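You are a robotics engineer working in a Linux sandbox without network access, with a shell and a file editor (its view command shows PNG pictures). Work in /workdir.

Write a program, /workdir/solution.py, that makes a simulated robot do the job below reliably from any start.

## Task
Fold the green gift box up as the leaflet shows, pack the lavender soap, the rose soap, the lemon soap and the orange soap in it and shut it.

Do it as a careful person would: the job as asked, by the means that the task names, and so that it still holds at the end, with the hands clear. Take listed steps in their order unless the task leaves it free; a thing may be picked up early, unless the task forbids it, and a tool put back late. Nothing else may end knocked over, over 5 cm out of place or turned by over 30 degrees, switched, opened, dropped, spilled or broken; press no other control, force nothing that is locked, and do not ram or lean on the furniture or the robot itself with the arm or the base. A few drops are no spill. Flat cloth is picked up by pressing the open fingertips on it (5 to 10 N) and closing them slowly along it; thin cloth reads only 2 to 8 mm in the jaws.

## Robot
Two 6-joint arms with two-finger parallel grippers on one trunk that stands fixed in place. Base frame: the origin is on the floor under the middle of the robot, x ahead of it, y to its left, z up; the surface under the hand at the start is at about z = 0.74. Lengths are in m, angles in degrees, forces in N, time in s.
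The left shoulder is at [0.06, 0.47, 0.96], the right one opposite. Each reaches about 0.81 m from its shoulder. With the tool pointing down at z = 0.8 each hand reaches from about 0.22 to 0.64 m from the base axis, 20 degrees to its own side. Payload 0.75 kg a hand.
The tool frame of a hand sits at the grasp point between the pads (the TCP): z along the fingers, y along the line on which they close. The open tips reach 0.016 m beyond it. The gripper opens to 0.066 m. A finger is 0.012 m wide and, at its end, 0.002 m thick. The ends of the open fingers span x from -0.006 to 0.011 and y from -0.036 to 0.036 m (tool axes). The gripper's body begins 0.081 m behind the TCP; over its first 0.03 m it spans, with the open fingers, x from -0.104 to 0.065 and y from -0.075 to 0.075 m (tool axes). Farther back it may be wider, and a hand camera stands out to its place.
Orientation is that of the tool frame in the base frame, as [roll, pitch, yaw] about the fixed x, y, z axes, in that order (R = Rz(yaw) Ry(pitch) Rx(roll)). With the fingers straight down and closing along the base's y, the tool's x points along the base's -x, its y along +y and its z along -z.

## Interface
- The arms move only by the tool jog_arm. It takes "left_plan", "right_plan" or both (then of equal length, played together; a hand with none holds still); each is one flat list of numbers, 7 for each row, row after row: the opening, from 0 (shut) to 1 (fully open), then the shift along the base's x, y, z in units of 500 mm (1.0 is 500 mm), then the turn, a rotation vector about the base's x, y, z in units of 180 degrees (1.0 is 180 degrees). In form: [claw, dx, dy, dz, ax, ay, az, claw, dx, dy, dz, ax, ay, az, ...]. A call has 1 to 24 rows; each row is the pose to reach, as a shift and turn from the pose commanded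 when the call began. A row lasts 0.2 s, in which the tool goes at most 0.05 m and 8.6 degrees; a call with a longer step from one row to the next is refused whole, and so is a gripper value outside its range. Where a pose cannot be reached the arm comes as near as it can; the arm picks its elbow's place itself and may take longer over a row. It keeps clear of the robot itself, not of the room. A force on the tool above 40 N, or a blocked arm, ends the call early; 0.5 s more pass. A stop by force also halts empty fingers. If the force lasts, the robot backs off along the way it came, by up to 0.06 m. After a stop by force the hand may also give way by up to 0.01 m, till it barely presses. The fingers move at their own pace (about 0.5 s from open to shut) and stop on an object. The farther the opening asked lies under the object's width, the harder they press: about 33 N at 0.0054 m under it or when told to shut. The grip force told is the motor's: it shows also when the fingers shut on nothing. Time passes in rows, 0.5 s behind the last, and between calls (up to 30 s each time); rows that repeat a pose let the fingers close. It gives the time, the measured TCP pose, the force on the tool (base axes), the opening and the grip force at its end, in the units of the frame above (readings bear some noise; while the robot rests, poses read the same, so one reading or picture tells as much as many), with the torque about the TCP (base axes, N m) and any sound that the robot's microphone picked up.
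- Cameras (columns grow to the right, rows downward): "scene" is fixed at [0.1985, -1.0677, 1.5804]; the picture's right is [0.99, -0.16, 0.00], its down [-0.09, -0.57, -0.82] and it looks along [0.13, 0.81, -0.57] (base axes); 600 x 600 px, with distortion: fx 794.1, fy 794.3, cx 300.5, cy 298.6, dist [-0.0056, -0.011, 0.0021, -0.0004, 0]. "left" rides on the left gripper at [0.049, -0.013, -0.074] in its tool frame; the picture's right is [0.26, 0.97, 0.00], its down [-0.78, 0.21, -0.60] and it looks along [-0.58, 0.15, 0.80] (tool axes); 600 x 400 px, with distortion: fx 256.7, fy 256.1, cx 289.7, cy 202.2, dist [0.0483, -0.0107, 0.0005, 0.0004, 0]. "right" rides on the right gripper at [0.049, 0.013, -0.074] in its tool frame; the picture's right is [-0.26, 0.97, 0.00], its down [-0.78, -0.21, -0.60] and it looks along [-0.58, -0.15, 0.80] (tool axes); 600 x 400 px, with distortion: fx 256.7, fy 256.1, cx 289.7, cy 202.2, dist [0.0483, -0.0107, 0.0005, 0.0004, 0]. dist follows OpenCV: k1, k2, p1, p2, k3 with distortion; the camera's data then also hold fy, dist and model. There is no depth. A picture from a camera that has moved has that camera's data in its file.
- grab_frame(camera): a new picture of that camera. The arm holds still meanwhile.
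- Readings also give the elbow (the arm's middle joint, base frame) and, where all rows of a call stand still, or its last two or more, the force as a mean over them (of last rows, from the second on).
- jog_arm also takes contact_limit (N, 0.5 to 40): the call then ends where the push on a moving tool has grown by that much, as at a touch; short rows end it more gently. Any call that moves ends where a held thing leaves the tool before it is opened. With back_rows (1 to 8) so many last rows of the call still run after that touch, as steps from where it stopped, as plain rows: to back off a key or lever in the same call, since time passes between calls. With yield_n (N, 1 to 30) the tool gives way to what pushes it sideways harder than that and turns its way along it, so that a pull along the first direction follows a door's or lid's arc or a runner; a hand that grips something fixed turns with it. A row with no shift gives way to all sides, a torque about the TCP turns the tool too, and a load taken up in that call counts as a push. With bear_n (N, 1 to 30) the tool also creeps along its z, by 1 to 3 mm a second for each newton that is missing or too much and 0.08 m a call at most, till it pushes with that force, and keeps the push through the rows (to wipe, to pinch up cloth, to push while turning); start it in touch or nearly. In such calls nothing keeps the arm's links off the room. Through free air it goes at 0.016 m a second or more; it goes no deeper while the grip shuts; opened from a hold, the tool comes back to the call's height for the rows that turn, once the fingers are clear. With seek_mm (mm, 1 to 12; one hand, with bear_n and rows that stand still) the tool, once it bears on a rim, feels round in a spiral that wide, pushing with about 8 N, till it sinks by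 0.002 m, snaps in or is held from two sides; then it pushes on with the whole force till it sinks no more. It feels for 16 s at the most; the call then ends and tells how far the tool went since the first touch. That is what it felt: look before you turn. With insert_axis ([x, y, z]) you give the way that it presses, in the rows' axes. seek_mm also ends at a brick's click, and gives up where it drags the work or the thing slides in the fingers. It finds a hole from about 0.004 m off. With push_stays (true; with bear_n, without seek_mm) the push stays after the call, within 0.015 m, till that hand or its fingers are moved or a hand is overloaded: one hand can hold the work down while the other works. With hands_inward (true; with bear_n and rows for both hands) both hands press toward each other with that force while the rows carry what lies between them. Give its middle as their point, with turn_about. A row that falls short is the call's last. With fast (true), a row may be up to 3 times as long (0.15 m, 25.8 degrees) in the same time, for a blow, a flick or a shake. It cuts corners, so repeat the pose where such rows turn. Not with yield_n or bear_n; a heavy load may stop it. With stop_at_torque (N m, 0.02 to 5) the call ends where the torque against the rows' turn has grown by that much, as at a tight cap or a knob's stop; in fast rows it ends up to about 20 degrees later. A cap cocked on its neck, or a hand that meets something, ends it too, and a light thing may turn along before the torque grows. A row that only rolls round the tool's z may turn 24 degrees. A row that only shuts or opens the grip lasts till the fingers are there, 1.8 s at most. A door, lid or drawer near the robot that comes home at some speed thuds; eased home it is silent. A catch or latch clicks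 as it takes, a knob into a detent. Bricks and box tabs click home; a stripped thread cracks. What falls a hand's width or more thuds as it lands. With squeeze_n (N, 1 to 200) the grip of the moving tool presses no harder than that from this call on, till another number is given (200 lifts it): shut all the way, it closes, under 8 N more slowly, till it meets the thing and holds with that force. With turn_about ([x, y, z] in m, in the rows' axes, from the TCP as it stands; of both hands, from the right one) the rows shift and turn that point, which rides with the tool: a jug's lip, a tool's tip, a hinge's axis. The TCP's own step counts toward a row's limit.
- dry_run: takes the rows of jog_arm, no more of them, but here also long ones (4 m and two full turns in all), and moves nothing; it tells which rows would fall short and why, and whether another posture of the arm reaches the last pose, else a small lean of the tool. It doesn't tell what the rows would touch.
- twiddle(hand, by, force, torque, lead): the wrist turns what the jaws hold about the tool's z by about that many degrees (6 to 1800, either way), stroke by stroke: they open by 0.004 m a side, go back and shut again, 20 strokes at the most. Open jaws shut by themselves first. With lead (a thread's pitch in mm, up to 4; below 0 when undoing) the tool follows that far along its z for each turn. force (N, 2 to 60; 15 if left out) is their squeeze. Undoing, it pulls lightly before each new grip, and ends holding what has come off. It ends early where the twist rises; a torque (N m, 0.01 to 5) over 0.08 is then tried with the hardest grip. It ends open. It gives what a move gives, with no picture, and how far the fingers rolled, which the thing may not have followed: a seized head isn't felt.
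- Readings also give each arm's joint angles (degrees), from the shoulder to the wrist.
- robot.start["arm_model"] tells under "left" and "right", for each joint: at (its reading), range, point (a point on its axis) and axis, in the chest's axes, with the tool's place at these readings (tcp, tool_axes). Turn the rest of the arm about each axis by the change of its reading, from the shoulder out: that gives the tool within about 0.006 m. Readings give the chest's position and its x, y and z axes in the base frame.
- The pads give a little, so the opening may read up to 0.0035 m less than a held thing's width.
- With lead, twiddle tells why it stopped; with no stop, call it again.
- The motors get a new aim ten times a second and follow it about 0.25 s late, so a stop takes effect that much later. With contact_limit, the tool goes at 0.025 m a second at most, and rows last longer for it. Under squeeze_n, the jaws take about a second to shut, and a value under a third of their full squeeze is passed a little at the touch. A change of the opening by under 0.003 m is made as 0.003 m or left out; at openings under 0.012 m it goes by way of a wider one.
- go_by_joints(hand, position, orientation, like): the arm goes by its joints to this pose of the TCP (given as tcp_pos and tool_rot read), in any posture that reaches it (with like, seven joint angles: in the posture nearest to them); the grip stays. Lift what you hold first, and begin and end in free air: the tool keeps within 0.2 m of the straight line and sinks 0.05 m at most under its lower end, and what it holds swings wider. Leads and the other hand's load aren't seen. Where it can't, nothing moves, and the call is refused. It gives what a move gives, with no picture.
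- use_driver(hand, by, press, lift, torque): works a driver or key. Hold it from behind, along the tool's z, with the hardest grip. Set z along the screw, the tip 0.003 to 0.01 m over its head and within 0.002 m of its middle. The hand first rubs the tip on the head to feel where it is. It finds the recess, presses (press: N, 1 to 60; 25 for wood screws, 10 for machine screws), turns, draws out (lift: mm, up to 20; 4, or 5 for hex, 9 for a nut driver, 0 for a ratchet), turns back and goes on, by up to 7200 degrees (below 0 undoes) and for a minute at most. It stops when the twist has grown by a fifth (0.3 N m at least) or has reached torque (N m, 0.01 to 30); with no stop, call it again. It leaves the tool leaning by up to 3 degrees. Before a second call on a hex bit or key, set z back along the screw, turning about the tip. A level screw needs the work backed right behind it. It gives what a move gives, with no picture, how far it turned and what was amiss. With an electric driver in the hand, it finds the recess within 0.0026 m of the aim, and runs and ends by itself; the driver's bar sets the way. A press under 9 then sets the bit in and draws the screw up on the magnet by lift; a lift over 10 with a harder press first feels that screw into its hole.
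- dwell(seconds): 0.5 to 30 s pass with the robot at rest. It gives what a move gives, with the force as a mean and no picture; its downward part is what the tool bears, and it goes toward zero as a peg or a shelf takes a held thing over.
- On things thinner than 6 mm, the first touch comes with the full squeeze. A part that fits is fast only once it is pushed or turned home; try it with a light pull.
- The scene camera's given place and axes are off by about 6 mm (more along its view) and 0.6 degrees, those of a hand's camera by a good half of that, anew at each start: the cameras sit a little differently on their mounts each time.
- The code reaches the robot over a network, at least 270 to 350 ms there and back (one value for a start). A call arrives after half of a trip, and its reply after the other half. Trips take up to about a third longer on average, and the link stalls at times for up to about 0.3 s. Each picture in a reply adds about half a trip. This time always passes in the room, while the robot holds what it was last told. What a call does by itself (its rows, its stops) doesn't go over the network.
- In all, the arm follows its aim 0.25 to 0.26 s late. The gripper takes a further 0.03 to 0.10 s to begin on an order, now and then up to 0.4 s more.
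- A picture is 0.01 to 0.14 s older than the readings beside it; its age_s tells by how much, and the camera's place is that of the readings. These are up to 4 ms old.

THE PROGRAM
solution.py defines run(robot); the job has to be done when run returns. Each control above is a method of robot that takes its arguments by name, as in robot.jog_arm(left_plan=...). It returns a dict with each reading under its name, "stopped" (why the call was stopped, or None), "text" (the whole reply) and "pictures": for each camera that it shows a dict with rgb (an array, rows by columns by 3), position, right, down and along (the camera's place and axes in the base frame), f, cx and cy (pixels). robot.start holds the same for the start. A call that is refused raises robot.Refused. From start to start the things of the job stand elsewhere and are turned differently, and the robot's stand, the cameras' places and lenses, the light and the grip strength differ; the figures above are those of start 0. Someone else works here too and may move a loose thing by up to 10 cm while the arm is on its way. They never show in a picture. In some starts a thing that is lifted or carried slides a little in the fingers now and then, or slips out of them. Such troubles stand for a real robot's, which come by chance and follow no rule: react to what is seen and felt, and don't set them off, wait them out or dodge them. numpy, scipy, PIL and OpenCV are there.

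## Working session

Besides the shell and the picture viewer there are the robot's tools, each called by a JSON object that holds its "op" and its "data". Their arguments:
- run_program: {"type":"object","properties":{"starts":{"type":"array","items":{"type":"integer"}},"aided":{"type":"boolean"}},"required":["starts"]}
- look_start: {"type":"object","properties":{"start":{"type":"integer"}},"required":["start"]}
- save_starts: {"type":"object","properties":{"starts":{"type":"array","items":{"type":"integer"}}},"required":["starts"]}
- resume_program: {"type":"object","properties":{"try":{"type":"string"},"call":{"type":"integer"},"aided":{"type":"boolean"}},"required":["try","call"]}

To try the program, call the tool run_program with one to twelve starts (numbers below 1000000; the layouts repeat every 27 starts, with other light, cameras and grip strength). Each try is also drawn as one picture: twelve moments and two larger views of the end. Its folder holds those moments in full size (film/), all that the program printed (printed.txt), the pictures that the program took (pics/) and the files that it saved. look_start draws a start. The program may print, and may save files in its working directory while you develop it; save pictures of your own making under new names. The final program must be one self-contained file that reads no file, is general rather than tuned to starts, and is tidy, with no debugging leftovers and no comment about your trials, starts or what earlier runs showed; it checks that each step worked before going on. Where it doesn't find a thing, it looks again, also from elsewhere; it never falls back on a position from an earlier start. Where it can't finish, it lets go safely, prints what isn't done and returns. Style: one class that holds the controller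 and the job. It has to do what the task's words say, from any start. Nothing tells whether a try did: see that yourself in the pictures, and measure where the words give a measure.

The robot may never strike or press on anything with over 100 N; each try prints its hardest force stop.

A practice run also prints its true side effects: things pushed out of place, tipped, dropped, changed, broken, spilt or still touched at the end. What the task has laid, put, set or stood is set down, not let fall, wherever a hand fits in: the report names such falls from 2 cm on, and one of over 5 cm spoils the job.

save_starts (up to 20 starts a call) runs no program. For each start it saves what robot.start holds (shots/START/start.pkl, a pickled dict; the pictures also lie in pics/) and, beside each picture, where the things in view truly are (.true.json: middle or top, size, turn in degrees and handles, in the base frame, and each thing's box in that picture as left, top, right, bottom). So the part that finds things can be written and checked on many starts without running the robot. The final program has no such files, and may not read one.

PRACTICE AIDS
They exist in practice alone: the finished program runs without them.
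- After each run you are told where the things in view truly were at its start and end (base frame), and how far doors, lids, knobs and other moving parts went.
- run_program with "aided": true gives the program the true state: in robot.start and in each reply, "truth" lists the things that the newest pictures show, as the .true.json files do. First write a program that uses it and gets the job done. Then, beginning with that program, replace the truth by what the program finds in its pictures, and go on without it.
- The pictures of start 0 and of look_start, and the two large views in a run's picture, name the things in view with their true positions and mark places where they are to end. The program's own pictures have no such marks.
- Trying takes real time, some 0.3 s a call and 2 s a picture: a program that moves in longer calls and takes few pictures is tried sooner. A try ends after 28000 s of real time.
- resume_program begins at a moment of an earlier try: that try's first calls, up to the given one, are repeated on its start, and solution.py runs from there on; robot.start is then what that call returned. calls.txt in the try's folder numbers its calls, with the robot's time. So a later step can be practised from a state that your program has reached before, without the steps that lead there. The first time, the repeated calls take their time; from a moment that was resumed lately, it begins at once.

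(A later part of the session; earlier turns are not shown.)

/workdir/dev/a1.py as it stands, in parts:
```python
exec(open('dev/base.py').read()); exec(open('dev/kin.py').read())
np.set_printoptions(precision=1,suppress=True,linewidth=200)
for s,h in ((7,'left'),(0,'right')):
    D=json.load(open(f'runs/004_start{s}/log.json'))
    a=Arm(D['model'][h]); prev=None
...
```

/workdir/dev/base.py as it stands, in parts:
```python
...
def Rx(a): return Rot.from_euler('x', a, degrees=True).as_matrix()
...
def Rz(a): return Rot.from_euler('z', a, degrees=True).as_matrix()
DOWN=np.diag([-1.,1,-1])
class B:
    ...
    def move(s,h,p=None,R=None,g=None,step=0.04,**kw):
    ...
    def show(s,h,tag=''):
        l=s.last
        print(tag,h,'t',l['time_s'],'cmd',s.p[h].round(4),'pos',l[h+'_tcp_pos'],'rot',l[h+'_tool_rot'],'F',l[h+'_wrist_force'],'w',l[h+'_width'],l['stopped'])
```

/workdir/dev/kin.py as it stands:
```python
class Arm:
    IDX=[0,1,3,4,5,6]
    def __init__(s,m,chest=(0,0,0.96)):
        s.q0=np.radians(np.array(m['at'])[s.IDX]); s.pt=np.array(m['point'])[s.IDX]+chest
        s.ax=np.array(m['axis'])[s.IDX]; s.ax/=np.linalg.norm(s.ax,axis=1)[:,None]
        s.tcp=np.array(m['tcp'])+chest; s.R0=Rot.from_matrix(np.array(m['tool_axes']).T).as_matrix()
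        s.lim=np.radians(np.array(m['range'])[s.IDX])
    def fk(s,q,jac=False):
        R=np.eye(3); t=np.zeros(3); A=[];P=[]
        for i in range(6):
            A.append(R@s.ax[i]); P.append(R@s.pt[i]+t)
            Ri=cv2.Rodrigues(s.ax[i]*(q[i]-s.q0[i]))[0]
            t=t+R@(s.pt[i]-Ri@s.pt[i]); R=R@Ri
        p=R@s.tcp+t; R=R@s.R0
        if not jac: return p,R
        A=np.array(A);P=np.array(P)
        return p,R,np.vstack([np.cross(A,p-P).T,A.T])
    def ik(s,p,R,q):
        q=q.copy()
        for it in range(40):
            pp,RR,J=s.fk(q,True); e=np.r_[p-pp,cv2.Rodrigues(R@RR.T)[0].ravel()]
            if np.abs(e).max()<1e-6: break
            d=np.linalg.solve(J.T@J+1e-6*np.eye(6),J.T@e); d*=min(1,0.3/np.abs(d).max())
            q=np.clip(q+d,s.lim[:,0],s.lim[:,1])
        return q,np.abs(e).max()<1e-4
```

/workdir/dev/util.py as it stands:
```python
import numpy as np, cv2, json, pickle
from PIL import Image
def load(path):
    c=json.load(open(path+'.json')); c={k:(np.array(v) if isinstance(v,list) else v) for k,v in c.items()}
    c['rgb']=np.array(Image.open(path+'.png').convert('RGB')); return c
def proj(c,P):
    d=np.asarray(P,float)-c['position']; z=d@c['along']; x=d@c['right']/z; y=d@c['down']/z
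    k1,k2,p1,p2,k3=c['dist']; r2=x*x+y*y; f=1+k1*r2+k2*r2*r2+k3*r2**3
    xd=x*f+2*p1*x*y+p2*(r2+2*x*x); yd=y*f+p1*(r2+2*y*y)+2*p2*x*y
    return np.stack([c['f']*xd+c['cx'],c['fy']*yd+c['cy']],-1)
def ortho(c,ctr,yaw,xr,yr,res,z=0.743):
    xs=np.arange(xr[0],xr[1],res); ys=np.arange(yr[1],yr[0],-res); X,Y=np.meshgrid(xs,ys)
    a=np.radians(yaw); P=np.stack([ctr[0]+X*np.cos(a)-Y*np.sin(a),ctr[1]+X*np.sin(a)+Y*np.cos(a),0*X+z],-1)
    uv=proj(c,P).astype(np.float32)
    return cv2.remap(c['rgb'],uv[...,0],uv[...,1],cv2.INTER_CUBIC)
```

{"op": "run_program", "data": {"starts": [0], "aided": true}}

```text
start 0: the program ran to its end; ended at 91 s after 48 calls; force stops 0; side effects: wr gift is still touched; picture: runs/005_start0/film.png
truly, at the start (base frame, m): green gift box middle [0.378, 0.081, 0.741], turned 4.0 degrees; lavender soap middle [0.414, -0.27, 0.749], turned 112.0 degrees; green gift box inside top [0.378, 0.083, 0.743], turned 4.0 degrees; rose soap middle [0.31, -0.249, 0.749], turned 76.0 degrees; lemon soap middle [0.398, -0.146, 0.749], turned 37.0 degrees; orange soap middle [0.524, -0.268, 0.749], turned -22.0 degrees; green gift box front wall middle [0.385, -0.019, 0.741], turned to -0.0 degrees (shut 90.0, open 0.0); green gift box left side middle [0.268, 0.074, 0.741], turned to 0.0 degrees (shut 90.0, open 0.0); green gift box wall top middle [0.387, -0.046, 0.741], turned to -0.0 degrees (shut 90.0, open 0.0); green gift box left front ear middle [0.275, -0.029, 0.741], turned to -0.0 degrees (shut 90.0, open 0.0); green gift box inner wall middle [0.389, -0.073, 0.741], turned to 0.0 degrees (shut 90.0, open 0.0); green gift box back wall middle [0.371, 0.182, 0.741], turned to -0.0 degrees (shut 90.0, open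 0.0); green gift box right side middle [0.488, 0.089, 0.741], turned to 0.0 degrees (shut 90.0, open 0.0); green gift box right front ear middle [0.495, -0.013, 0.741], turned to -0.0 degrees (shut 90.0, open 0.0); green gift box left back ear middle [0.261, 0.174, 0.741], turned to 0.0 degrees (shut 90.0, open 0.0); green gift box right back ear middle [0.481, 0.189, 0.741], turned to 0.0 degrees (shut 90.0, open 0.0)
truly, at the end (base frame, m): green gift box middle [0.378, 0.081, 0.741], turned 4.0 degrees; lavender soap middle [0.414, -0.27, 0.749], turned 112.0 degrees; green gift box inside top [0.378, 0.083, 0.743], turned 4.0 degrees; rose soap middle [0.31, -0.249, 0.749], turned 76.0 degrees; lemon soap middle [0.398, -0.146, 0.749], turned 37.0 degrees; orange soap middle [0.524, -0.268, 0.749], turned -22.0 degrees; green gift box back wall middle [0.371, 0.182, 0.741], turned to 0.0 degrees (shut 90.0, open 0.0); green gift box left side middle [0.268, 0.073, 0.742], turned to 0.0 degrees (shut 90.0, open 0.0); green gift box left back ear middle [0.261, 0.173, 0.742], turned to 0.0 degrees (shut 90.0, open 0.0); green gift box front wall middle [0.385, -0.019, 0.742], turned to 0.0 degrees (shut 90.0, open 0.0); green gift box right side middle [0.489, 0.089, 0.742], turned to 0.0 degrees (shut 90.0, open 0.0); green gift box wall top middle [0.387, -0.047, 0.742], turned to -0.0 degrees (shut 90.0, open 0.0); green gift box left front ear middle [0.275, -0.029, 0.742], turned to 0.0 degrees (shut 90.0, open 0.0); green gift box right back ear middle [0.481, 0.189, 0.742], turned to 0.0 degrees (shut 90.0, open 0.0); green gift box inner wall middle [0.389, -0.074, 0.742], turned to -0.0 degrees (shut 90.0, open 0.0); green gift box lid middle [0.364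, 0.277, 0.742], turned to -0.0 degrees (shut 90.0, open 0.0)
truly, parts that move: green gift box front wall turns from 90 (shut) to 0 (open) degrees: -0 at the start, -0 to -0 on the way, 0 at the end; green gift box left side turns from 90 (shut) to 0 (open) degrees: 0 at the start, 0 to 0 on the way, 0 at the end; green gift box wall top turns from 90 (shut) to 0 (open) degrees: -0 at the start, -0 to -0 on the way, -0 at the end; green gift box left front ear turns from 90 (shut) to 0 (open) degrees: -0 at the start, -0 to -0 on the way, 0 at the end; green gift box inner wall turns from 90 (shut) to 0 (open) degrees: 0 at the start, 0 to 0 on the way, -0 at the end; green gift box back wall turns from 90 (shut) to 0 (open) degrees: -0 at the start, -0 to -0 on the way, 0 at the end; green gift box right side turns from 90 (shut) to 0 (open) degrees: 0 at the start, 0 to 0 on the way, 0 at the end; green gift box right front ear turns from 90 (shut) to 0 (open) degrees: -0 at the start, -0 to -0 on the way, -0 at the end
.378, 0.083, 0.743], 'size': [0.146, 0.116], 'yaw': 4.0}, {'name': 'rose soap', 'centre': [0.31, -0.249, 0.749], 'size': [0.06, 0.04, 0.018], 'yaw': 76.0, 'tilt': 0, 'foot_top_z': [0.74, 0.758]}, {'name': 'lemon soap', 'centre': [0.398, -0.146, 0.749], 'size': [0.06, 0.04, 0.018], 'yaw': 37.0, 'tilt': 0, 'foot_top_z': [0.74, 0.758]}, {'name': 'orange soap', 'centre': [0.524, -0.268, 0.749], 'size': [0.06, 0.04, 0.018], 'yaw': -22.0, 'tilt': 0, 'foot_top_z': [0.74, 0.758]}, {'name': 'green gift box back wall', 'centre': [0.371, 0.182, 0.741], 'moves': 'turns', 'axis': [1.0, 0.07, 0.0], 'pivot': [0.373, 0.158, 0.741], 'now': -0.0, 'shut_open': [90.0, 0.0]}, {'name': 'green gift box left side', 'centre': [0.268, 0.073, 0.742], 'moves': 'turns', 'axis':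 [-0.07, 1.0, 0.0], 'pivot': [0.292, 0.075, 0.741], 'now': 0.0, 'shut_open': [90.0, 0.0]}, {'name': 'green gift box left back ear', 'centre': [0.261, 0.173, 0.742], 'handles': [[0.269, 0.194, 0.742]], 'moves': 'turns', 'axis': [1.0, 0.07, 0.0], 'pivot': [0.262, 0.146, 0.742], 'now': 0.0, 'shut_open': [90.0, 0.0]}, {'name': 'green gift box front wall', 'centre': [0.385, -0.019, 0.742], 'moves': 'turns', 'axis': [-1.0, -0.07, 0.0], 'pivot': [0.384, 0.005, 0.742], 'now': 0.0, 'shut_open': [90.0, 0.0]}, {'name': 'green gift box right side', 'centre': [0.489, 0.089, 0.742], 'moves': 'turns', 'axis': [0.07, -1.0, 0.0], 'pivot': [0.464, 0.087, 0.741], 'now': 0.0, 'shut_open': [90.0, 0.0]}, {'name': 'green gift box wall top', 'centre': [0.387, -0.047, 0.742], 'moves': 'turns', 'axis': [-1.0, -0.07, 0.0], 'pivot': [0.387, -0.043, 0.742], 'now': -0.0, 'shut_open': [90.0, 0.0]}, {'name': 'green gift box left front ear', 'centre': [0.275, -0.029, 0.742], 'handles': [[0.286, -0.051, 0.742]], 'moves': 'turns', 'axis': [-1.0, -0.07, 0.0], 'pivot': [0.272, 0.0, 0.742], 'now': 0.0, 'shut_open': [90.0, 0.0]}, {'name': 'green gift box right back ear', 'centre': [0.481, 0.189, 0.742], 'handles': [[0.476, 0.209, 0.742]], 'moves': 'turns', 'axis': [1.0, 0.07, 0.0], 'pivot': [0.484, 0.162, 0.742], 'now': 0.0, 'shut_open': [90.0, 0.0]}, {'name': 'green gift box inner wall', 'centre': [0.389, -0.074, 0.742], 'handles': [[0.39, -0.089, 0.742]], 'moves': 'turns', 'axis': [-1.0, -0.07, 0.0], 'pivot': [0.387, -0.05, 0.742], 'now': -0.0, 'shut_open': [90.0, 0.0]}, {'name': 'green gift box lid', 'centre': [0.364, 0.277, 0.741], 'moves': 'turns', 'axis': [1.0, 0.07, 0.0], 'pivot': [0.369, 0.205, 0.741], 'now': -0.0, 'shut_open': [90.0, 0.0]}]
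```

```bash
cd /workdir; cut -c1-330 $(ls -d runs/* | tail -1)/printed.txt | grep -v '^right\|^chest'
```

```text
 -4 [-3.96 -2.88 -2.91 -3.39 -3.79 -4.12] [ 0.04  1.12  1.09  0.61  0.21 -0.12] [0.5, -1.2, -3.5] 3.1
 -3 [-3.36 -2.93 -2.87 -2.06 -3.31 -4.17] [-0.36  0.07  0.13  0.94 -0.31 -1.17] [3.8, -3.6, 0.1] 4.2
 -2 [-2.45 -2.99 -1.71 -1.18 -2.31 -3.02] [-0.45 -0.99  0.29  0.82 -0.31 -1.02] [2.1, -1.0, 1.2] 5.5
 -1 [-1.49 -2.65 -0.42 -0.27 -1.36 -1.97] [-0.49 -1.65  0.58  0.73 -0.36 -0.97] [0.3, -0.1, 2.8] 6.5
 0 [-0.42 -1.73  0.36  0.09 -0.27 -0.1 ] [-0.42 -1.73  0.36  0.09 -0.27 -0.1 ] [0.5, -0.4, 3.2] 7.8
 1 [ 0.58 -0.54  1.19  1.28  0.92  0.85] [-0.42 -1.54  0.19  0.28 -0.08 -0.15] [1.4, -0.1, 2.5] 8.9
 2 [1.66 0.11 2.7  2.33 1.46 1.47] [-0.34 -1.89  0.7   0.33 -0.54 -0.53] [0.4, -1.0, 1.8] 10.0
 1.5 [1.51 0.21 2.84 2.16 1.31 1.33] [ 0.01 -1.29  1.34  0.66 -0.19 -0.17] [-1.6, 1.4, 2.1] 11.1
 1 [1.   0.24 2.24 1.51 1.24 1.1 ] [ 0.   -0.76  1.24  0.51  0.24  0.1 ] [-2.2, 2.7, -1.0] 12.3
 0.5 [0.43 0.21 1.79 1.21 0.76 0.39] [-0.07 -0.29  1.29  0.71  0.26 -0.11] [-2.0, 1.0, -1.9] 13.4
 0 [0.01 0.21 1.15 0.55 0.19 0.15] [0.01 0.21 1.15 0.55 0.19 0.15] [-1.9, 1.2, -3.0] 14.5
 -0.5 [-0.57  0.16  0.77  0.09 -0.23 -0.56] [-0.07  0.66  1.27  0.59  0.27 -0.06] [0.3, -0.7, -4.0] 15.6
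 -1 [-1.06 -0.33  0.15 -0.3  -0.67 -1.05] [-0.06  0.67  1.15  0.7   0.33 -0.05] [-0.7, -0.5, -4.6] 16.7
 -1.5 [-1.63 -0.76 -0.2  -0.5  -1.26 -1.81] [-0.13  0.74  1.3   1.    0.24 -0.31] [0.7, -0.3, -5.1] 17.8
 -2 [-2.04 -1.12 -0.92 -1.24 -1.63 -2.2 ] [-0.04  0.88  1.08  0.76  0.37 -0.2 ] [0.4, -0.2, -4.9] 18.9
 -4 [-4.14 -2.71 -3.31 -3.15 -3.47 -4.59] [-0.14  1.29  0.69  0.85  0.53 -0.59] [-0.3, -0.3, -3.9] 20.2
 0 [-0.45 -1.25 -0.31 -0.05  0.12 -0.09] [-0.45 -1.25 -0.31 -0.05  0.12 -0.09] [0.6, 0.1, 1.9] 21.9
 0 [-0.39 -1.26 -0.15 -0.04  0.13  0.08] [-0.39 -1.26 -0.15 -0.04  0.13  0.08] [2.2, -0.9, 2.8] 23.1
dwell [-0.4  -1.16  0.07  0.15  0.1  -0.17]
left hand would fall short: row 1 (row 1: joint 2 at its end (1 is at the shoulder); short by 0.516 m and 0.0 degrees; no clear posture reaches the last pose from here)
every row is in reach
 -4 [-4.32 -5.48 -2.69 -2.93 -3.83 -5.14] [-0.32 -1.48  1.31  1.07  0.17 -1.14] [-5.7, 6.0, 0.4] 36.3
again 0 [-0.28 -1.94  0.93  0.59 -0.66 -0.35] [-0.28 -1.94  0.93  0.59 -0.66 -0.35] [0.2, -0.8, 2.2] 37.8
 -4 [-4.1  -5.75 -2.67 -3.47 -3.4  -4.64] [-0.1  -1.75  1.33  0.53  0.6  -0.64] [-6.2, 4.6, 0.6] 42.0
again 0 [-0.35 -1.54  0.28  0.31 -0.38 -0.33] [-0.35 -1.54  0.28  0.31 -0.38 -0.33] [0.1, -0.5, 2.1] 43.5
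 -4 [-4.09 -5.72 -2.42 -4.04 -3.99 -4.06] [-0.09 -1.72  1.58 -0.04  0.01 -0.06] [-6.5, 4.8, 0.8] 47.8
again 0 [-0.28 -1.68  0.49  0.36 -0.43 -0.42] [-0.28 -1.68  0.49  0.36 -0.43 -0.42] [1.9, -1.6, 2.2] 49.3
 -4 [-3.96 -5.63 -2.37 -3.86 -4.49 -3.83] [ 0.04 -1.63  1.63  0.14 -0.49  0.17] [-6.6, 4.4, 0.5] 56.4
again 0 [-0.02 -1.76  0.79  0.15 -0.6   0.28] [-0.02 -1.76  0.79  0.15 -0.6   0.28] [0.9, -0.5, 2.1] 57.8
gbj [ 0.01  0.12  0.71 -0.09 -0.07  0.26] 59.0
 -4 [-3.57 -1.38 -3.52 -4.18 -3.94 -3.3 ] [ 0.43  2.62  0.48 -0.18  0.06  0.7 ] [1.3, 0.3, -4.5] 60.8
 0 [ 0.08  0.21 -0.27 -0.49 -0.36  0.05] [ 0.08  0.21 -0.27 -0.49 -0.36  0.05] [1.2, -0.2, 2.5] 62.4
 4 [3.79 3.94 4.27 4.15 3.37 3.47] [-0.21 -0.06  0.27  0.15 -0.63 -0.53] [1.3, -1.0, 1.4] 63.9
 0 [ 0.6   2.35  0.72 -0.47  0.19  1.21] [ 0.6   2.35  0.72 -0.47  0.19  1.21] [-0.2, 0.7, -3.7] 65.4
slow [-0.03  0.05  0.07 -0.25  0.19  0.21]
slow [-0.03 -0.27  0.16 -0.43  0.31  0.6 ]
slow [ 0.01  0.3  -0.39 -0.35  0.4   0.52]
time_s: 89.6
left_tcp_pos: [0.3584, 0.1012, 0.758]
left_tool_rot: [-155.3, -0.4, -179.6]
left_wrist_force: [1.5, -3.7, 2.4]
left_ft_torque: [-0.14, -0.12, 0.13]
left_width: 0.0
left_gripper_force: 25.0
left_joint angles: [43.7, 35.3, 0.0, 105.0, 40.2, 28.1, 10.1]
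left_elbow: [0.221, 0.317, 1.1698]
left joints allow a turn about the tool's z of: [180.0, -160.0]
stopped in row 20 (left hand): the force on the tool changed by as much as was asked; the commanded pose now lies on the row's line, as far along as the tool got
time_s: 90.8
left_tcp_pos: [0.3577, 0.1021, 0.7582]
left_tool_rot: [-155.5, -0.6, -179.9]
left_wrist_force: [1.9, -3.0, 1.2]
left_mean force: [1.96, -2.54, 1.47]
left_ft_torque: [-0.1, -0.16, 0.14]
left_width: 0.0
left_gripper_force: 24.5
left_joint angles: [43.6, 35.3, 0.0, 105.0, 40.0, 28.6, 10.1]
left_elbow: [0.2209, 0.3171, 1.171]
left joints allow a turn about the tool's z of: [180.0, -160.0]
True [{'name': 'green gift box', 'centre': [0.378, 0.081, 0.741], 'size': [0.173, 0.153, 0.003], 'yaw': 4.0, 'tilt': 0, 'foot_top_z': [0.74, 0.743]}, {'name': 'lavender soap', 'centre': [0.414, -0.27, 0.749], 'size': [0.06, 0.04, 0.018], 'yaw': 112.0, 'tilt': 0, 'foot_top_z': [0.74, 0.758]}, {'name': 'green gift box inside', 'to
```

```bash
cd /workdir; cat > dev/flat.py <<'E'
import sys; sys.path.insert(0,'dev')
from util import *
exec(open('dev/base.py').read()); exec(open('dev/kin.py').read())
from scipy.optimize import least_squares
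from scipy import ndimage as ni
np.set_printoptions(precision=1,suppress=True,linewidth=200)
HALF=np.array([(0,307.7),(65,307.7),(75.2,267.7),(82,267.7),(82,260.5),(120.5,245.6),(120.5,175),(112,158),(101,143),(88,133),(82,132),(82,124.7),(86,124.7),(86,76.5),(89.5,76.5),(89.5,127.3),(123,127.3),(133,107),(133,73.2),(135,73.2),(135,-73.2),(133,-73.2),(133,-112),(123,-131.7),(89.5,-131.7),(89.5,-76.5),(86.5,-76.5),(86.5,-124.7),(83,-124.7),(81,-176),(63,-176),(62,-178.5),(32,-178.5),(31,-176),(0,-176)])
try: HALF=np.array(json.load(open('dev/half.json')))
except Exception: pass
POLY=np.vstack([HALF,HALF[::-1]*[-1,1]])/1000
RES=0.00025
def sdf():
    m=np.zeros((2800,1800),np.uint8)
    cv2.fillPoly(m,[np.round((POLY/RES+[900,1200])*16).astype(np.int32)],1,shift=4)
    return (ni.distance_transform_edt(1-m)-ni.distance_transform_edt(m)+np.where(m,.5,-.5)+.5)*RES
SD=sdf(); GY,GX=np.gradient(ni.gaussian_filter(SD,2)/RES)
def look(A,P): return ni.map_coordinates(A,[P[:,1]/RES+1200,P[:,0]/RES+900],order=1,mode='nearest')
def edge_pts(rgb):
    im=cv2.GaussianBlur(rgb.astype(np.float32),(0,0),0.8)
    g=np.log(im[...,1]+8)-np.log(im[...,0]+8)
    green=cv2.morphologyEx((g>0.28).astype(np.uint8),cv2.MORPH_OPEN,np.ones((3,3)))
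    n,lab,st,_=cv2.connectedComponentsWithStats(green); green=np.isin(lab,np.where(st[:,4]>3000)[0][1:]).astype(np.uint8)
    red=im[...,0]; gx=cv2.Sobel(red,cv2.CV_32F,1,0)/8; gy=cv2.Sobel(red,cv2.CV_32F,0,1)/8; mag=np.hypot(gx,gy)
    near=cv2.dilate(green,np.ones((9,9)))&~cv2.erode(green,np.ones((5,5)))&(mag>8)
    y,x=np.nonzero(near); nx=gx[y,x]/mag[y,x]; ny=gy[y,x]/mag[y,x]
    S=lambda A,d:ni.map_coordinates(A,[y+d*ny,x+d*nx],order=1,mode='nearest')
    a,b,c=S(mag,-1),mag[y,x],S(mag,1); ok=(b>a)&(b>=c)&(S(g,4)<.15)&(S(red,4)>1.5*S(red,-4))&(S(g,-5)>.28)&(x>5)&(y>5)&(x<rgb.shape[1]-6)&(y<rgb.shape[0]-6)
    d=0.5*(a-c)/(a-2*b+c-1e-9)
    return np.c_[x+d*nx,y+d*ny][ok]
def rays(c,uv):
    K=np.array([[c['f'],0,c['cx']],[0,c['fy'],c['cy']],[0,0,1.]])
    n=cv2.undistortPoints(uv[:,None].astype(float),K,np.array(c['dist'],float))[:,0]
    return np.c_[n,np.ones(len(n))]
def fit(c,pose):
    Rb=Rz(pose[2]); tb=np.r_[pose[:2],.74]
    r=rays(c,edge_pts(c['rgb'])); C0=np.c_[c['right'],c['down'],c['along']]; C0=Rot.from_matrix(C0).as_matrix()
    def pts(x):
        C=Rb.T@Rot.from_rotvec(x[3:]).as_matrix()@C0; o=Rb.T@(c['position']+x[:3]-tb); d=r@C.T
        at=lambda z:o+d*((z-o[2])/d[:,2])[:,None]
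        P=at(.0015); out=look(GX,P)*d[:,0]+look(GY,P)*d[:,1]
        return at(np.where(out>0,.003,0.))
    x=np.zeros(6)
    for sc in (.01,.004,.0015,.0005):
        x=least_squares(lambda x:np.r_[look(SD,pts(x)),x[:3]*sc*10,x[3:]*sc*2],x,loss='cauchy',f_scale=sc,diff_step=None,x_scale=[1,1,1,4,4,4]).x
    P=pts(x); e=look(SD,P)
    c2=dict(c); C=Rot.from_rotvec(x[3:]).as_matrix()@C0; c2.update(position=c['position']+x[:3],right=C[:,0],down=C[:,1],along=C[:,2])
    return x,P,e,c2
if __name__=='__main__':
    TP=json.load(open('dev/true_pose.json')); allP=[]; out=[]
    for s in (7,4,0):
        D=json.load(open(f'runs/004_start{s}/log.json'))
        for l in D['log']:
            if not l['pic']: continue
            c=dict(np.load(f'runs/004_start{s}/'+l['pic']))
            x,P,e,c2=fit(c,np.array(TP[s])); good=(abs(e)<.001).mean()
            Rw=Rot.from_rotvec(x[3:]); dt=x[:3]+Rw.apply(l['tcp_pos']-c['position'])-(l['tcp_pos']-c['position'])
            out.append(dict(s=s,h=l['h'],q=l['joint angles'],x=x.tolist(),dt=dt.tolist(),good=good,n=len(e),l=l,cam=c['position'].tolist()))
            if s==7: print(s,l['h'],len(e),round(good,2),x[:3]*1000,np.degrees(x[3:]),'tcp',dt*1000)
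            if good>.7: allP.append(P)
    json.dump(out,open('dev/cal.json','w'))
    P=np.vstack(allP); np.save('dev/P.npy',P)
    im=np.full((1040,600,3),255,np.uint8); 
    im=np.full((2050,620,3),255,np.uint8); f=lambda P:np.c_[abs(P[:,0])*4000,(0.32-P[:,1])*4000]
    cv2.polylines(im,[np.round(f(HALF/1000)).astype(np.int32)],False,(255,0,0))
    for u,v in f(P).round().astype(int):
        if 0<=v<2050 and u<620: im[v,u]=0
    Image.fromarray(np.hstack([im[:1025],im[1025:]])).save('dev/v.png')
E
time python3 dev/flat.py
```

```text
7 left 844 0.14 [ 165.3   78.7 -199.8] [-32.5  24.8 -20.4] tcp [ 119.3   37.  -177.2]
7 left 589 0.93 [ 3.4  1.6 -5.8] [ 2.7 -0.8 -2.1] tcp [ 2.3  2.6 -7.6]
7 left 480 0.89 [ 6.2  0.4 -4.7] [ 2.3 -1.6 -1.1] tcp [ 8.3  1.4 -1.8]
7 left 908 0.72 [ 1.4  5.9 -2.6] [ 2.4 -0.8 -1.6] tcp [ 1.3  7.8 -3.8]
7 left 489 0.99 [-1.2  2.   0.1] [ 3.6 -0.4 -2.4] tcp [-3.9  5.2 -4.4]
7 left 532 0.99 [ 0.3  8.6 -7.3] [ 1.4 -1.3 -3.1] tcp [-0.7  7.  -7. ]
7 left 511 0.99 [ 0.2  2.7 -1.2] [ 3.2 -1.  -2.2] tcp [-1.2  5.7 -4.5]
7 left 571 0.93 [-7.   6.2 -8.6] [ 1.1 -1.7 -3.3] tcp [-6.9  4.4 -7.7]
7 left 760 0.76 [ 3.9  3.6 -2.6] [ 2.5 -0.  -2.7] tcp [ 1.7  5.7 -4.6]
7 left 631 0.94 [ 3.3  1.3 -1.8] [ 3.2 -0.6 -2. ] tcp [ 2.2  4.7 -4.5]
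7 left 745 0.88 [-3.2  0.5 -0.9] [ 3.5 -1.7 -1.7] tcp [-2.9  4.9 -4.7]
7 left 580 0.99 [2.3 3.7 0.4] [ 3.6 -0.7 -2.1] tcp [ 0.7  8.  -3.7]
7 left 925 0.64 [ 1.1  0.2 -6.1] [ 2.8 -0.9 -2.8] tcp [ 3.3  1.4 -4.2]
7 left 574 0.82 [-5.2 -1.1 -6. ] [ 2.8 -1.6 -1.9] tcp [-4.7 -0.3 -5.9]
7 right 779 0.84 [-2.9  7.4 -0.9] [ 1.3 -0.4  1. ] tcp [-2.8  9.9  0. ]
7 right 748 0.8 [-3.1  3.8 -1.7] [ 1.8 -0.2  0.9] tcp [-3.7  6.3  0.2]
7 right 708 0.86 [-0.   3.6 -3.1] [ 1.3 -0.2  1.1] tcp [ 0.3  6.3 -3.1]
7 right 741 0.88 [-3.6  5.5 -1.8] [ 1.3 -0.6  1.5] tcp [-3.6  8.4 -0.6]
7 right 816 0.84 [-3.7  7.3 -2.7] [ 1.  -1.1  1. ] tcp [-2.8  9.4 -1.4]
7 right 719 0.84 [-3.1  6.7 -1.9] [ 0.5 -0.6  1. ] tcp [-2.1  8.3 -1.4]
7 right 685 0.74 [ 2.1 -0.3 -1.3] [ 1.8 -0.7  1.2] tcp [2.4 3.  0.1]
7 right 482 0.73 [-34.5  23.6  19. ] [-2.4 -1.1 -2.3] tcp [-33.6  18.3  20.5]
7 right 707 0.77 [-1.9  2.5 -1.6] [ 1.9 -0.8  1.4] tcp [-3.   4.8  1.2]
7 right 854 0.67 [-3.   0.7 -1.4] [ 1.9 -0.5  1.5] tcp [-4.1  3.5  0.9]
7 right 795 0.85 [-6.8  7.9 -3.4] [ 1.1 -1.   1.4] tcp [-5.8 10.5 -2.2]
7 right 707 0.9 [-3.3  4.  -1.8] [1.8 0.  1.1] tcp [-4.3  6.7 -0.3]
7 right 831 0.76 [-2.8  7.1 -1.4] [ 1.4 -0.5  0.8] tcp [-2.6  9.5 -0.2]
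7 right 699 0.83 [-4.1  9.4  1.3] [ 0.8 -0.7  1. ] tcp [-3.8 11.3  2.4]
real	0m10.039s
user	0m9.021s
sys	0m0.496s
```

View /workdir/dev/v.png

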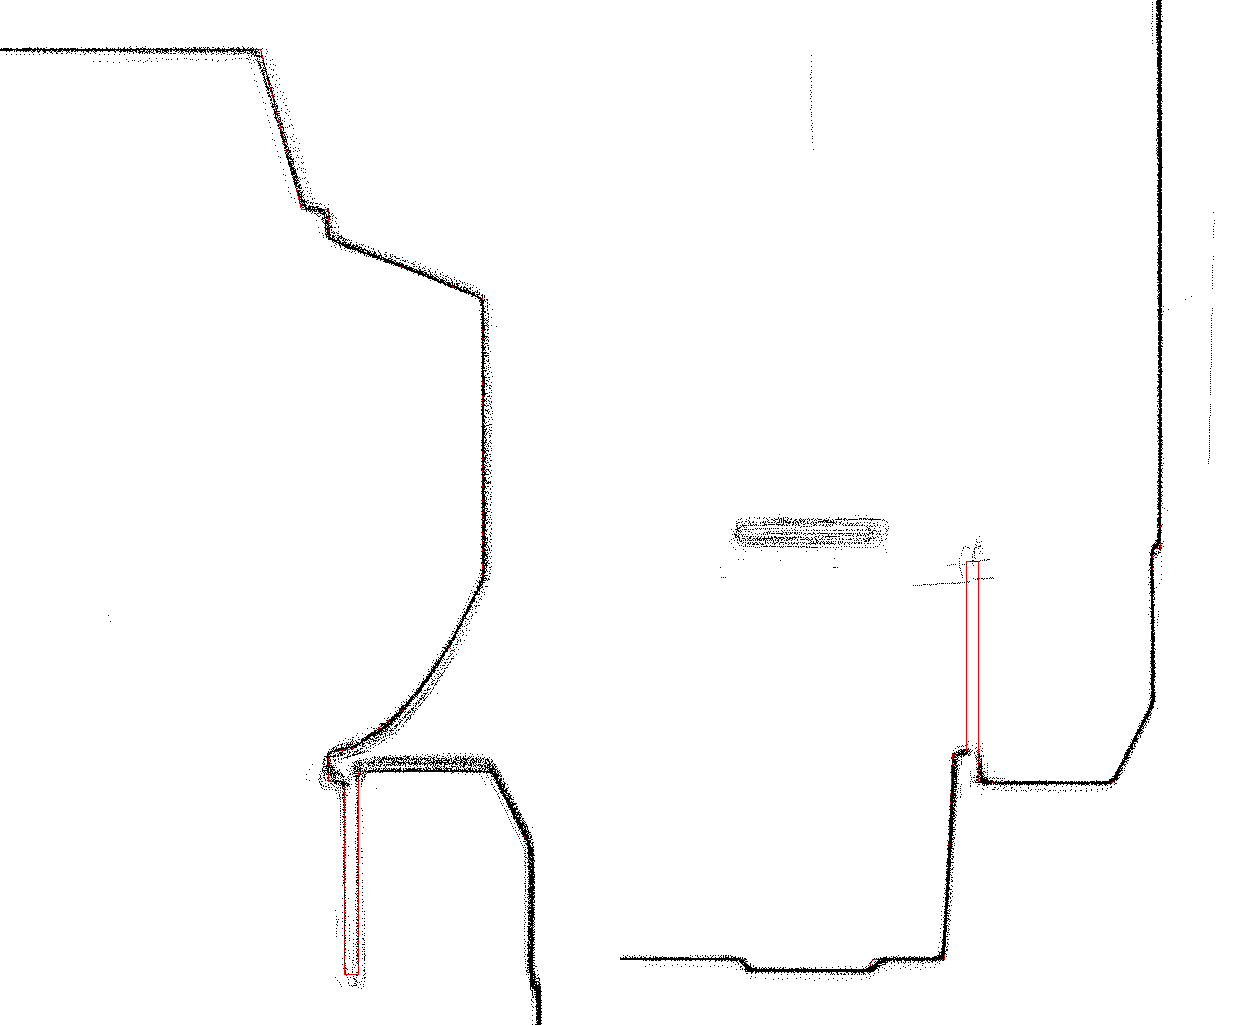

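```bash
cd /workdir; cat > dev/ba.py <<'E'
import sys; sys.path.insert(0,'dev')
import flat; from flat import *
H=np.array([(0,307.7),(64.5,307.7),(75.2,267.7),(82,267.7),(82,260.5),(120.5,245.6),(120.5,175),(112,158),(100,142),(90,134),(82,131.5),(82,124.7),(86,124.7),(86,76.5),(89.5,76.5),(89.5,129.1),(123,129.1),(133,109),(133,73.2),(135,73.2),(135,-73.2),(133,-73.2),(133,-113.5),(123,-133.6),(89.5,-133.6),(89.5,-76.5),(86.5,-76.5),(86.5,-124.7),(83.5,-124.7),(81,-178),(65,-178),(62,-181),(32,-181),(29,-178),(0,-178)])
TP=json.load(open('dev/true_pose.json')); cams=[]
for s in (7,4,0):
    for l in json.load(open(f'runs/004_start{s}/log.json'))['log']:
        if l['pic']: cams.append((dict(np.load(f'runs/004_start{s}/'+l['pic'])),np.array(TP[s])))
for it in range(5):
    flat.POLY=np.vstack([H,H[::-1]*[-1,1]])/1000; flat.SD=flat.sdf(); flat.GY,flat.GX=np.gradient(ni.gaussian_filter(flat.SD,2)/RES)
    P=[];G=[]
    for c,tp in cams:
        x,p,e,_=fit(c,tp); g=(abs(e)<.001).mean(); G.append((abs(e)<.0005).mean())
        if g>.65: P.append(p)
    P=np.vstack(P)[:,:2]*1000; P[:,0]=abs(P[:,0]); print(it,np.median(G))
    A=H[:-1];Dd=H[1:]-A; L=np.linalg.norm(Dd,axis=1); N=np.c_[-Dd[:,1],Dd[:,0]]/L[:,None]
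    t=np.clip(((P[:,None]-A)*Dd).sum(-1)/L**2,0,1); d=np.linalg.norm(P[:,None]-A-t[...,None]*Dd,axis=-1); k=d.argmin(1)
    M=[];y=[]
    for i in range(len(A)):
        m=(k==i)&(d[:,i]<2)&(t[:,i]*L[i]>2)&((1-t[:,i])*L[i]>2)
        if m.sum()<100 or i in (12,14,24,26): continue
        e=(P[m]-A[i])@N[i]; tt=t[m,i]
        for half in (tt<np.median(tt),tt>=np.median(tt)):
            r=np.zeros(H.shape); tm=tt[half].mean(); r[i]=(1-tm)*N[i]; r[i+1]=tm*N[i]; M.append(r.ravel()); y.append(np.median(e[half]))
    M=np.array(M); H=H+np.linalg.solve(M.T@M+.05*np.eye(M.shape[1]),M.T@np.array(y)).reshape(-1,2)
    H[[0,-1],0]=0
print(H.round(1).tolist()); json.dump(H.tolist(),open('dev/half.json','w'))
m=(P[:,0]>35)&(P[:,0]<58)&(abs(P[:,1]+70)<8); print(np.percentile(P[m,1],[10,25,50,75,90]))
E
python3 dev/ba.py; python3 dev/flat.py | head -0
```

```text
0 0.7438681271477663
1 0.7999414460668763
2 0.8373907110357486
3 0.8566799835748626
4 0.8729736175705156
[[0.0, 307.5], [65.2, 307.2], [76.5, 268.8], [81.4, 267.3], [82.3, 260.9], [121.6, 245.8], [121.8, 175.5], [112.5, 157.3], [100.9, 141.1], [90.3, 133.6], [82.3, 131.9], [83.0, 124.7], [86.0, 124.7], [86.0, 76.5], [89.5, 76.5], [89.5, 129.3], [122.6, 129.2], [132.8, 109.1], [132.6, 73.2], [134.7, 73.2], [135.0, -73.2], [132.9, -73.2], [133.3, -113.2], [123.2, -133.5], [89.5, -133.4], [89.5, -76.5], [86.5, -76.5], [86.5, -124.7], [84.3, -124.7], [81.2, -177.9], [65.0, -178.0], [62.0, -181.0], [32.0, -181.0], [29.0, -178.0], [0.0, -178.0]]
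[-72.5 -72.1 -70.9 -67.9 -67.4]Exception ignored on flushing sys.stdout:
BrokenPipeError: [Errno 32] Broken pipe
```

```bash
cd /workdir; python3 dev/flat.py >/dev/null; cat > dev/a2.py <<'E'
import sys; sys.path.insert(0,'dev')
from flat import *
C=json.load(open('dev/cal.json'))
def grav(a,q):
    # torque of unit masses at elbow, wrist and hand
    R=np.eye(3); t=np.zeros(3); A=[];P=[]
    for i in range(6):
        A.append(R@a.ax[i]); P.append(R@a.pt[i]+t); Ri=cv2.Rodrigues(a.ax[i]*(q[i]-a.q0[i]))[0]; t=t+R@(a.pt[i]-Ri@a.pt[i]); R=R@Ri
    p,Rt=a.fk(q); hand=p+Rt@[-.015,0,-.12]
    ms=[(2,.8,(P[1]+P[2])/2),(3,.8,(P[2]+P[4])/2),(6,1.,hand)]
    return np.array([sum(np.cross(x-P[i],[0,0,-9.8*m])@A[i] for k,m,x in ms if i<k) for i in range(6)])
for s in (7,4,0):
  D=json.load(open(f'runs/004_start{s}/log.json'))
  for h in ('left','right'):
    a=Arm(D['model'][h]); rows=[c for c in C if c['s']==s and c['h']==h and c['good']>.8 and np.abs(c['dt']).max()<.02]
    logs=[l for l in D['log'] if l['h']==h]
    for model in ('rigid','j','j+cam','j+cam+g','j+cam+g+b'):
      M=[];y=[];W=np.r_[[1/.001]*3,[1/np.radians(.2)]*3]
      for c in rows:
        q=np.radians(np.array(c['q'])[Arm.IDX]); p,R,J=a.fk(q,True)
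        i=[l['pic'] for l in logs].index(c['l']['pic']); dq=np.sign(np.array(c['q'])-logs[i-1]['joint angles'])[Arm.IDX]
        r=p-np.array(c['cam']); Jc=np.zeros((6,6)); Jc[:3,:3]=R; Jc[3:,3:]=R; Jc[:3,3:]=np.cross(R.T,r).T
        blocks={'rigid':[np.eye(6)*.05],'j':[J*.03],'j+cam':[J*.03,Jc*[.002,.002,.002,.005,.005,.005]],'j+cam+g':[J*.03,Jc*[.002,.002,.002,.005,.005,.005],J*grav(a,q)*.01]}
        blocks['j+cam+g+b']=blocks['j+cam+g']+[J*dq*.005]
        M.append(np.hstack(blocks[model])*W[:,None]); y.append(np.r_[c['dt'],c['x'][3:]]*W)
      M=np.vstack(M);y=np.hstack(y); x=np.linalg.solve(M.T@M+np.eye(M.shape[1]),M.T@y); e=(y-M@x).reshape(-1,6)
      print(s,h,len(rows),model,'res mm',e[:,:3].std(0),'deg',(e[:,3:].std(0)*.2).round(2).tolist(), '' if model[-1] not in 'b' else f'\n     dq {np.degrees(x[:6]*.03)} cam {x[6:9]*2} {np.degrees(x[9:12]*.005)} g {np.degrees(x[12:18]*.01)} b {np.degrees(x[18:]*.005)}')
E
python3 dev/a2.py
```

```text
7 left 13 rigid res mm [2.6 2.5 1.4] deg [0.43, 0.46, 0.52] 
7 left 13 j res mm [1.2 1.9 0.8] deg [0.42, 0.21, 0.17] 
7 left 13 j+cam res mm [0.7 0.7 0.7] deg [0.13, 0.07, 0.12] 
7 left 13 j+cam+g res mm [0.6 0.6 0.4] deg [0.14, 0.08, 0.12] 
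7 left 13 j+cam+g+b res mm [0.6 0.6 0.4] deg [0.13, 0.08, 0.11] 
     dq [ 0.3  1.1 -1.3 -2.8  2.2 -0.5] cam [ 1.5 -1.2  0.6] [0.6 0.2 0. ] g [ 0.  -0.   0.  -0.   0.1 -0.1] b [ 0. -0. -0.  0. -0. -0.]
7 right 12 rigid res mm [0.8 0.7 0.8] deg [0.27, 0.27, 0.17] 
7 right 12 j res mm [1.2 0.6 0.4] deg [0.23, 0.16, 0.11] 
7 right 12 j+cam res mm [0.6 0.4 0.4] deg [0.09, 0.11, 0.06] 
7 right 12 j+cam+g res mm [0.6 0.4 0.3] deg [0.1, 0.1, 0.06] 
7 right 12 j+cam+g+b res mm [0.5 0.4 0.3] deg [0.1, 0.1, 0.05] 
     dq [ 0.2 -0.2  0.5  0.8 -1.2 -1.2] cam [-0.4  1.8  0.1] [ 0.1 -0.4 -0.1] g [ 0.   0.  -0.1 -0.  -0.2  0. ] b [ 0.  0.  0. -0. -0.  0.]
4 left 11 rigid res mm [2.4 3.5 1.2] deg [0.26, 0.26, 0.3] 
4 left 11 j res mm [2.4 3.5 1.5] deg [0.3, 0.3, 0.22] 
4 left 11 j+cam res mm [0.8 0.8 0.5] deg [0.21, 0.22, 0.16] 
4 left 11 j+cam+g res mm [0.8 0.8 0.4] deg [0.21, 0.21, 0.16] 
4 left 11 j+cam+g+b res mm [0.7 0.9 0.4] deg [0.21, 0.22, 0.14] 
     dq [ 1.   0.5 -0.3 -3.1  0.2 -0.4] cam [-4.3  0.1  6.6] [ 0.  -0.4  0. ] g [ 0.  -0.   0.  -0.2  0.2 -0. ] b [-0.  0. -0.  0.  0.  0.]
4 right 3 rigid res mm [1.6 0.6 1.5] deg [0.36, 0.57, 0.78] 
4 right 3 j res mm [0.6 2.1 0.6] deg [0.1, 0.1, 0.1] 
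4 right 3 j+cam res mm [0.5 1.2 0.8] deg [0.08, 0.13, 0.03] 
4 right 3 j+cam+g res mm [0.6 1.  0.5] deg [0.15, 0.09, 0.02] 
4 right 3 j+cam+g+b res mm [0.7 1.  0.5] deg [0.12, 0.09, 0.01] 
     dq [ 0.5  1.5 -0.5 -3.1  2.9  1.5] cam [-1.4 -1.9 -1.7] [0.2 0.  0.1] g [ 0.   0.  -0.3 -0.   0.1  0. ] b [-0.   0.   0.1  0.   0.1 -0. ]
0 left 11 rigid res mm [2.3 1.7 0.7] deg [0.43, 0.18, 0.28] 
0 left 11 j res mm [1.6 1.5 0.9] deg [0.27, 0.18, 0.19] 
0 left 11 j+cam res mm [0.6 1.3 0.7] deg [0.18, 0.14, 0.14] 
0 left 11 j+cam+g res mm [0.6 1.2 0.4] deg [0.18, 0.15, 0.14] 
0 left 11 j+cam+g+b res mm [0.5 1.1 0.3] deg [0.18, 0.15, 0.16] 
     dq [ 1.  -1.5  1.1 -1.  -2.3  0.7] cam [2.5 1.9 2.1] [-0.1 -0.3 -0.1] g [ 0.   0.1  0.  -0.2 -0.1 -0. ] b [ 0. -0.  0. -0.  0. -0.]
0 right 8 rigid res mm [2.7 1.4 1.9] deg [0.31, 0.34, 0.88] 
0 right 8 j res mm [1.  1.2 0.5] deg [0.16, 0.18, 0.08] 
0 right 8 j+cam res mm [1.  0.8 0.4] deg [0.1, 0.13, 0.09] 
0 right 8 j+cam+g res mm [0.9 0.7 0.5] deg [0.12, 0.12, 0.09] 
0 right 8 j+cam+g+b res mm [0.8 0.5 0.4] deg [0.15, 0.09, 0.07] 
     dq [ 2.2  0.8 -0.3 -4.8 -1.3 -1.7] cam [-0.9 -0.  -0.3] [ 0.3  0.1 -0.1] g [ 0.  -0.  -0.1  0.  -0.1 -0. ] b [-0.   0.1  0.2  0.1  0.   0. ]
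```

```bash
cd /workdir
cat > dev/e4.py <<'E'
def run(robot):
    import os
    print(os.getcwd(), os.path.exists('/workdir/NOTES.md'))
    b=B(robot)
    b.R={h:DOWN for h in b.R}
    b.move('right',[.34,-.2,.95],DOWN)
    b.move('left',[.34,.12,.93],DOWN)
    # right camera looks along +y at the left fingers
    Rr=Rx(55)@Rz(90)@DOWN
    b.move('right',[.345,-.03,.93],Rr); b.show('right')
    log=[]
    for yaw,g in ((0,1),(0,0),(90,0),(90,1)):
        b.move('left',R=Rz(yaw)@DOWN,g=g); b.last=robot.grab_frame(camera='right'); b.last=robot.dwell(seconds=.5)
        log.append({k:v for k,v in b.last.items() if k.startswith(('left','right'))})
    json.dump(log,open('log.json','w'))
    b.move('right',[.34,-.3,.95],DOWN)
    for g in (1,.5,0):
        b.move('right',g=g); robot.grab_frame(camera='right')
E
cat dev/base.py dev/kin.py dev/e4.py > solution.py
```

```text
(no output)
```

{"op": "run_program", "data": {"starts": [7]}}

```text
start 7: the program ran to its end; ended at 31 s after 22 calls; force stops 0; side effects: none; picture: runs/006_start7/film.png
truly, at the start (base frame, m): green gift box middle [0.328, 0.01, 0.741], turned -23.0 degrees; lavender soap middle [0.302, -0.336, 0.749], turned -40.0 degrees; green gift box inside top [0.329, 0.012, 0.743], turned -23.0 degrees; rose soap middle [0.541, -0.19, 0.749], turned -144.0 degrees; lemon soap middle [0.372, -0.245, 0.749], turned -47.0 degrees; orange soap middle [0.435, -0.343, 0.749], turned -50.0 degrees; green gift box left side middle [0.227, 0.054, 0.741], turned to 0.0 degrees (shut 90.0, open 0.0); green gift box front wall middle [0.288, -0.082, 0.741], turned to -0.0 degrees (shut 90.0, open 0.0); green gift box wall top middle [0.278, -0.108, 0.741], turned to -0.0 degrees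 (shut 90.0, open 0.0); green gift box back wall middle [0.368, 0.103, 0.741], turned to -0.0 degrees (shut 90.0, open 0.0); green gift box inner wall middle [0.267, -0.132, 0.741], turned to 0.0 degrees (shut 90.0, open 0.0); green gift box right side middle [0.43, -0.034, 0.741], turned to 0.0 degrees (shut 90.0, open 0.0); green gift box left back ear middle [0.267, 0.146, 0.741], turned to 0.0 degrees (shut 90.0, open 0.0); green gift box right front ear middle [0.389, -0.128, 0.741], turned to -0.0 degrees (shut 90.0, open 0.0); green gift box right back ear middle [0.47, 0.058, 0.741], turned to 0.0 degrees (shut 90.0, open 0.0); green gift box lid middle [0.406, 0.19, 0.741], turned to 0.0 degrees (shut 90.0, open 0.0)
truly, at the end (base frame, m): green gift box middle [0.328, 0.01, 0.741], turned -23.0 degrees; lavender soap middle [0.302, -0.336, 0.749], turned -40.0 degrees; green gift box inside top [0.329, 0.012, 0.743], turned -23.0 degrees; rose soap middle [0.541, -0.19, 0.749], turned -144.0 degrees; lemon soap middle [0.372, -0.245, 0.749], turned -47.0 degrees; orange soap middle [0.435, -0.343, 0.749], turned -50.0 degrees; green gift box back wall middle [0.368, 0.103, 0.741], turned to -0.0 degrees (shut 90.0, open 0.0); green gift box left back ear middle [0.267, 0.146, 0.741], turned to 0.0 degrees (shut 90.0, open 0.0); green gift box lid middle [0.406, 0.19, 0.741], turned to 0.0 degrees (shut 90.0, open 0.0); green gift box left lid wing middle [0.315, 0.233, 0.741], turned to 0.0 degrees (shut 90.0, open 0.0); green gift box left side middle [0.227, 0.054, 0.741], turned to 0.0 degrees (shut 90.0, open 0.0); green gift box right back ear middle [0.47, 0.058, 0.741], turned to 0.0 degrees (shut 90.0, open 0.0); green gift box right lid wing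 middle [0.499, 0.153, 0.741], turned to 0.0 degrees (shut 90.0, open 0.0); green gift box lid flap middle [0.442, 0.274, 0.741], turned to 0.0 degrees (shut 90.0, open 0.0); green gift box right side middle [0.43, -0.034, 0.741], turned to 0.0 degrees (shut 90.0, open 0.0); green gift box right front ear middle [0.389, -0.128, 0.741], turned to -0.0 degrees (shut 90.0, open 0.0)
truly, parts that move: green gift box left side turns from 90 (shut) to 0 (open) degrees: 0 at the start, 0 to 0 on the way, 0 at the end; green gift box front wall turns from 90 (shut) to 0 (open) degrees: -0 at the start, -0 to -0 on the way, -0 at the end; green gift box wall top turns from 90 (shut) to 0 (open) degrees: -0 at the start, -0 to -0 on the way, -0 at the end; green gift box back wall turns from 90 (shut) to 0 (open) degrees: -0 at the start, -0 to -0 on the way, -0 at the end; green gift box inner wall turns from 90 (shut) to 0 (open) degrees: 0 at the start, 0 to 0 on the way, 0 at the end; green gift box right side turns from 90 (shut) to 0 (open) degrees: 0 at the start, 0 to 0 on the way, 0 at the end; green gift box left back ear turns from 90 (shut) to 0 (open) degrees: 0 at the start, 0 to 0 on the way, 0 at the end; green gift box right front ear turns from 90 (shut) to 0 (open) degrees: -0 at the start, -0 to -0 on the way, -0 at the end
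/workdir/runs/006_start7 True
 right t 7.3 cmd [ 0.345 -0.03   0.93 ] pos [0.3414, -0.0335, 0.9275] rot [179.6, 54.3, -90.5] F [-5.9, -4.8, 1.7] w 0.066 None
```

```bash
cd /workdir; python3 - <<'E'
from PIL import Image; import glob
d=sorted(glob.glob('runs/*'))[-1]
fs=sorted(glob.glob(d+'/pics/*right.png'))[1:]; print(fs)
im=Image.new('RGB',(1800,800))
for i,f in enumerate(fs[:4]+fs[5:]): im.paste(Image.open(f).rotate(180),((i%3)*600,(i//3)*400))
im.save('dev/v.png')
E
```

```text
['runs/006_start7/pics/006_right.png', 'runs/006_start7/pics/009_right.png', 'runs/006_start7/pics/013_right.png', 'runs/006_start7/pics/017_right.png', 'runs/006_start7/pics/022_right.png', 'runs/006_start7/pics/024_right.png', 'runs/006_start7/pics/026_right.png']
```

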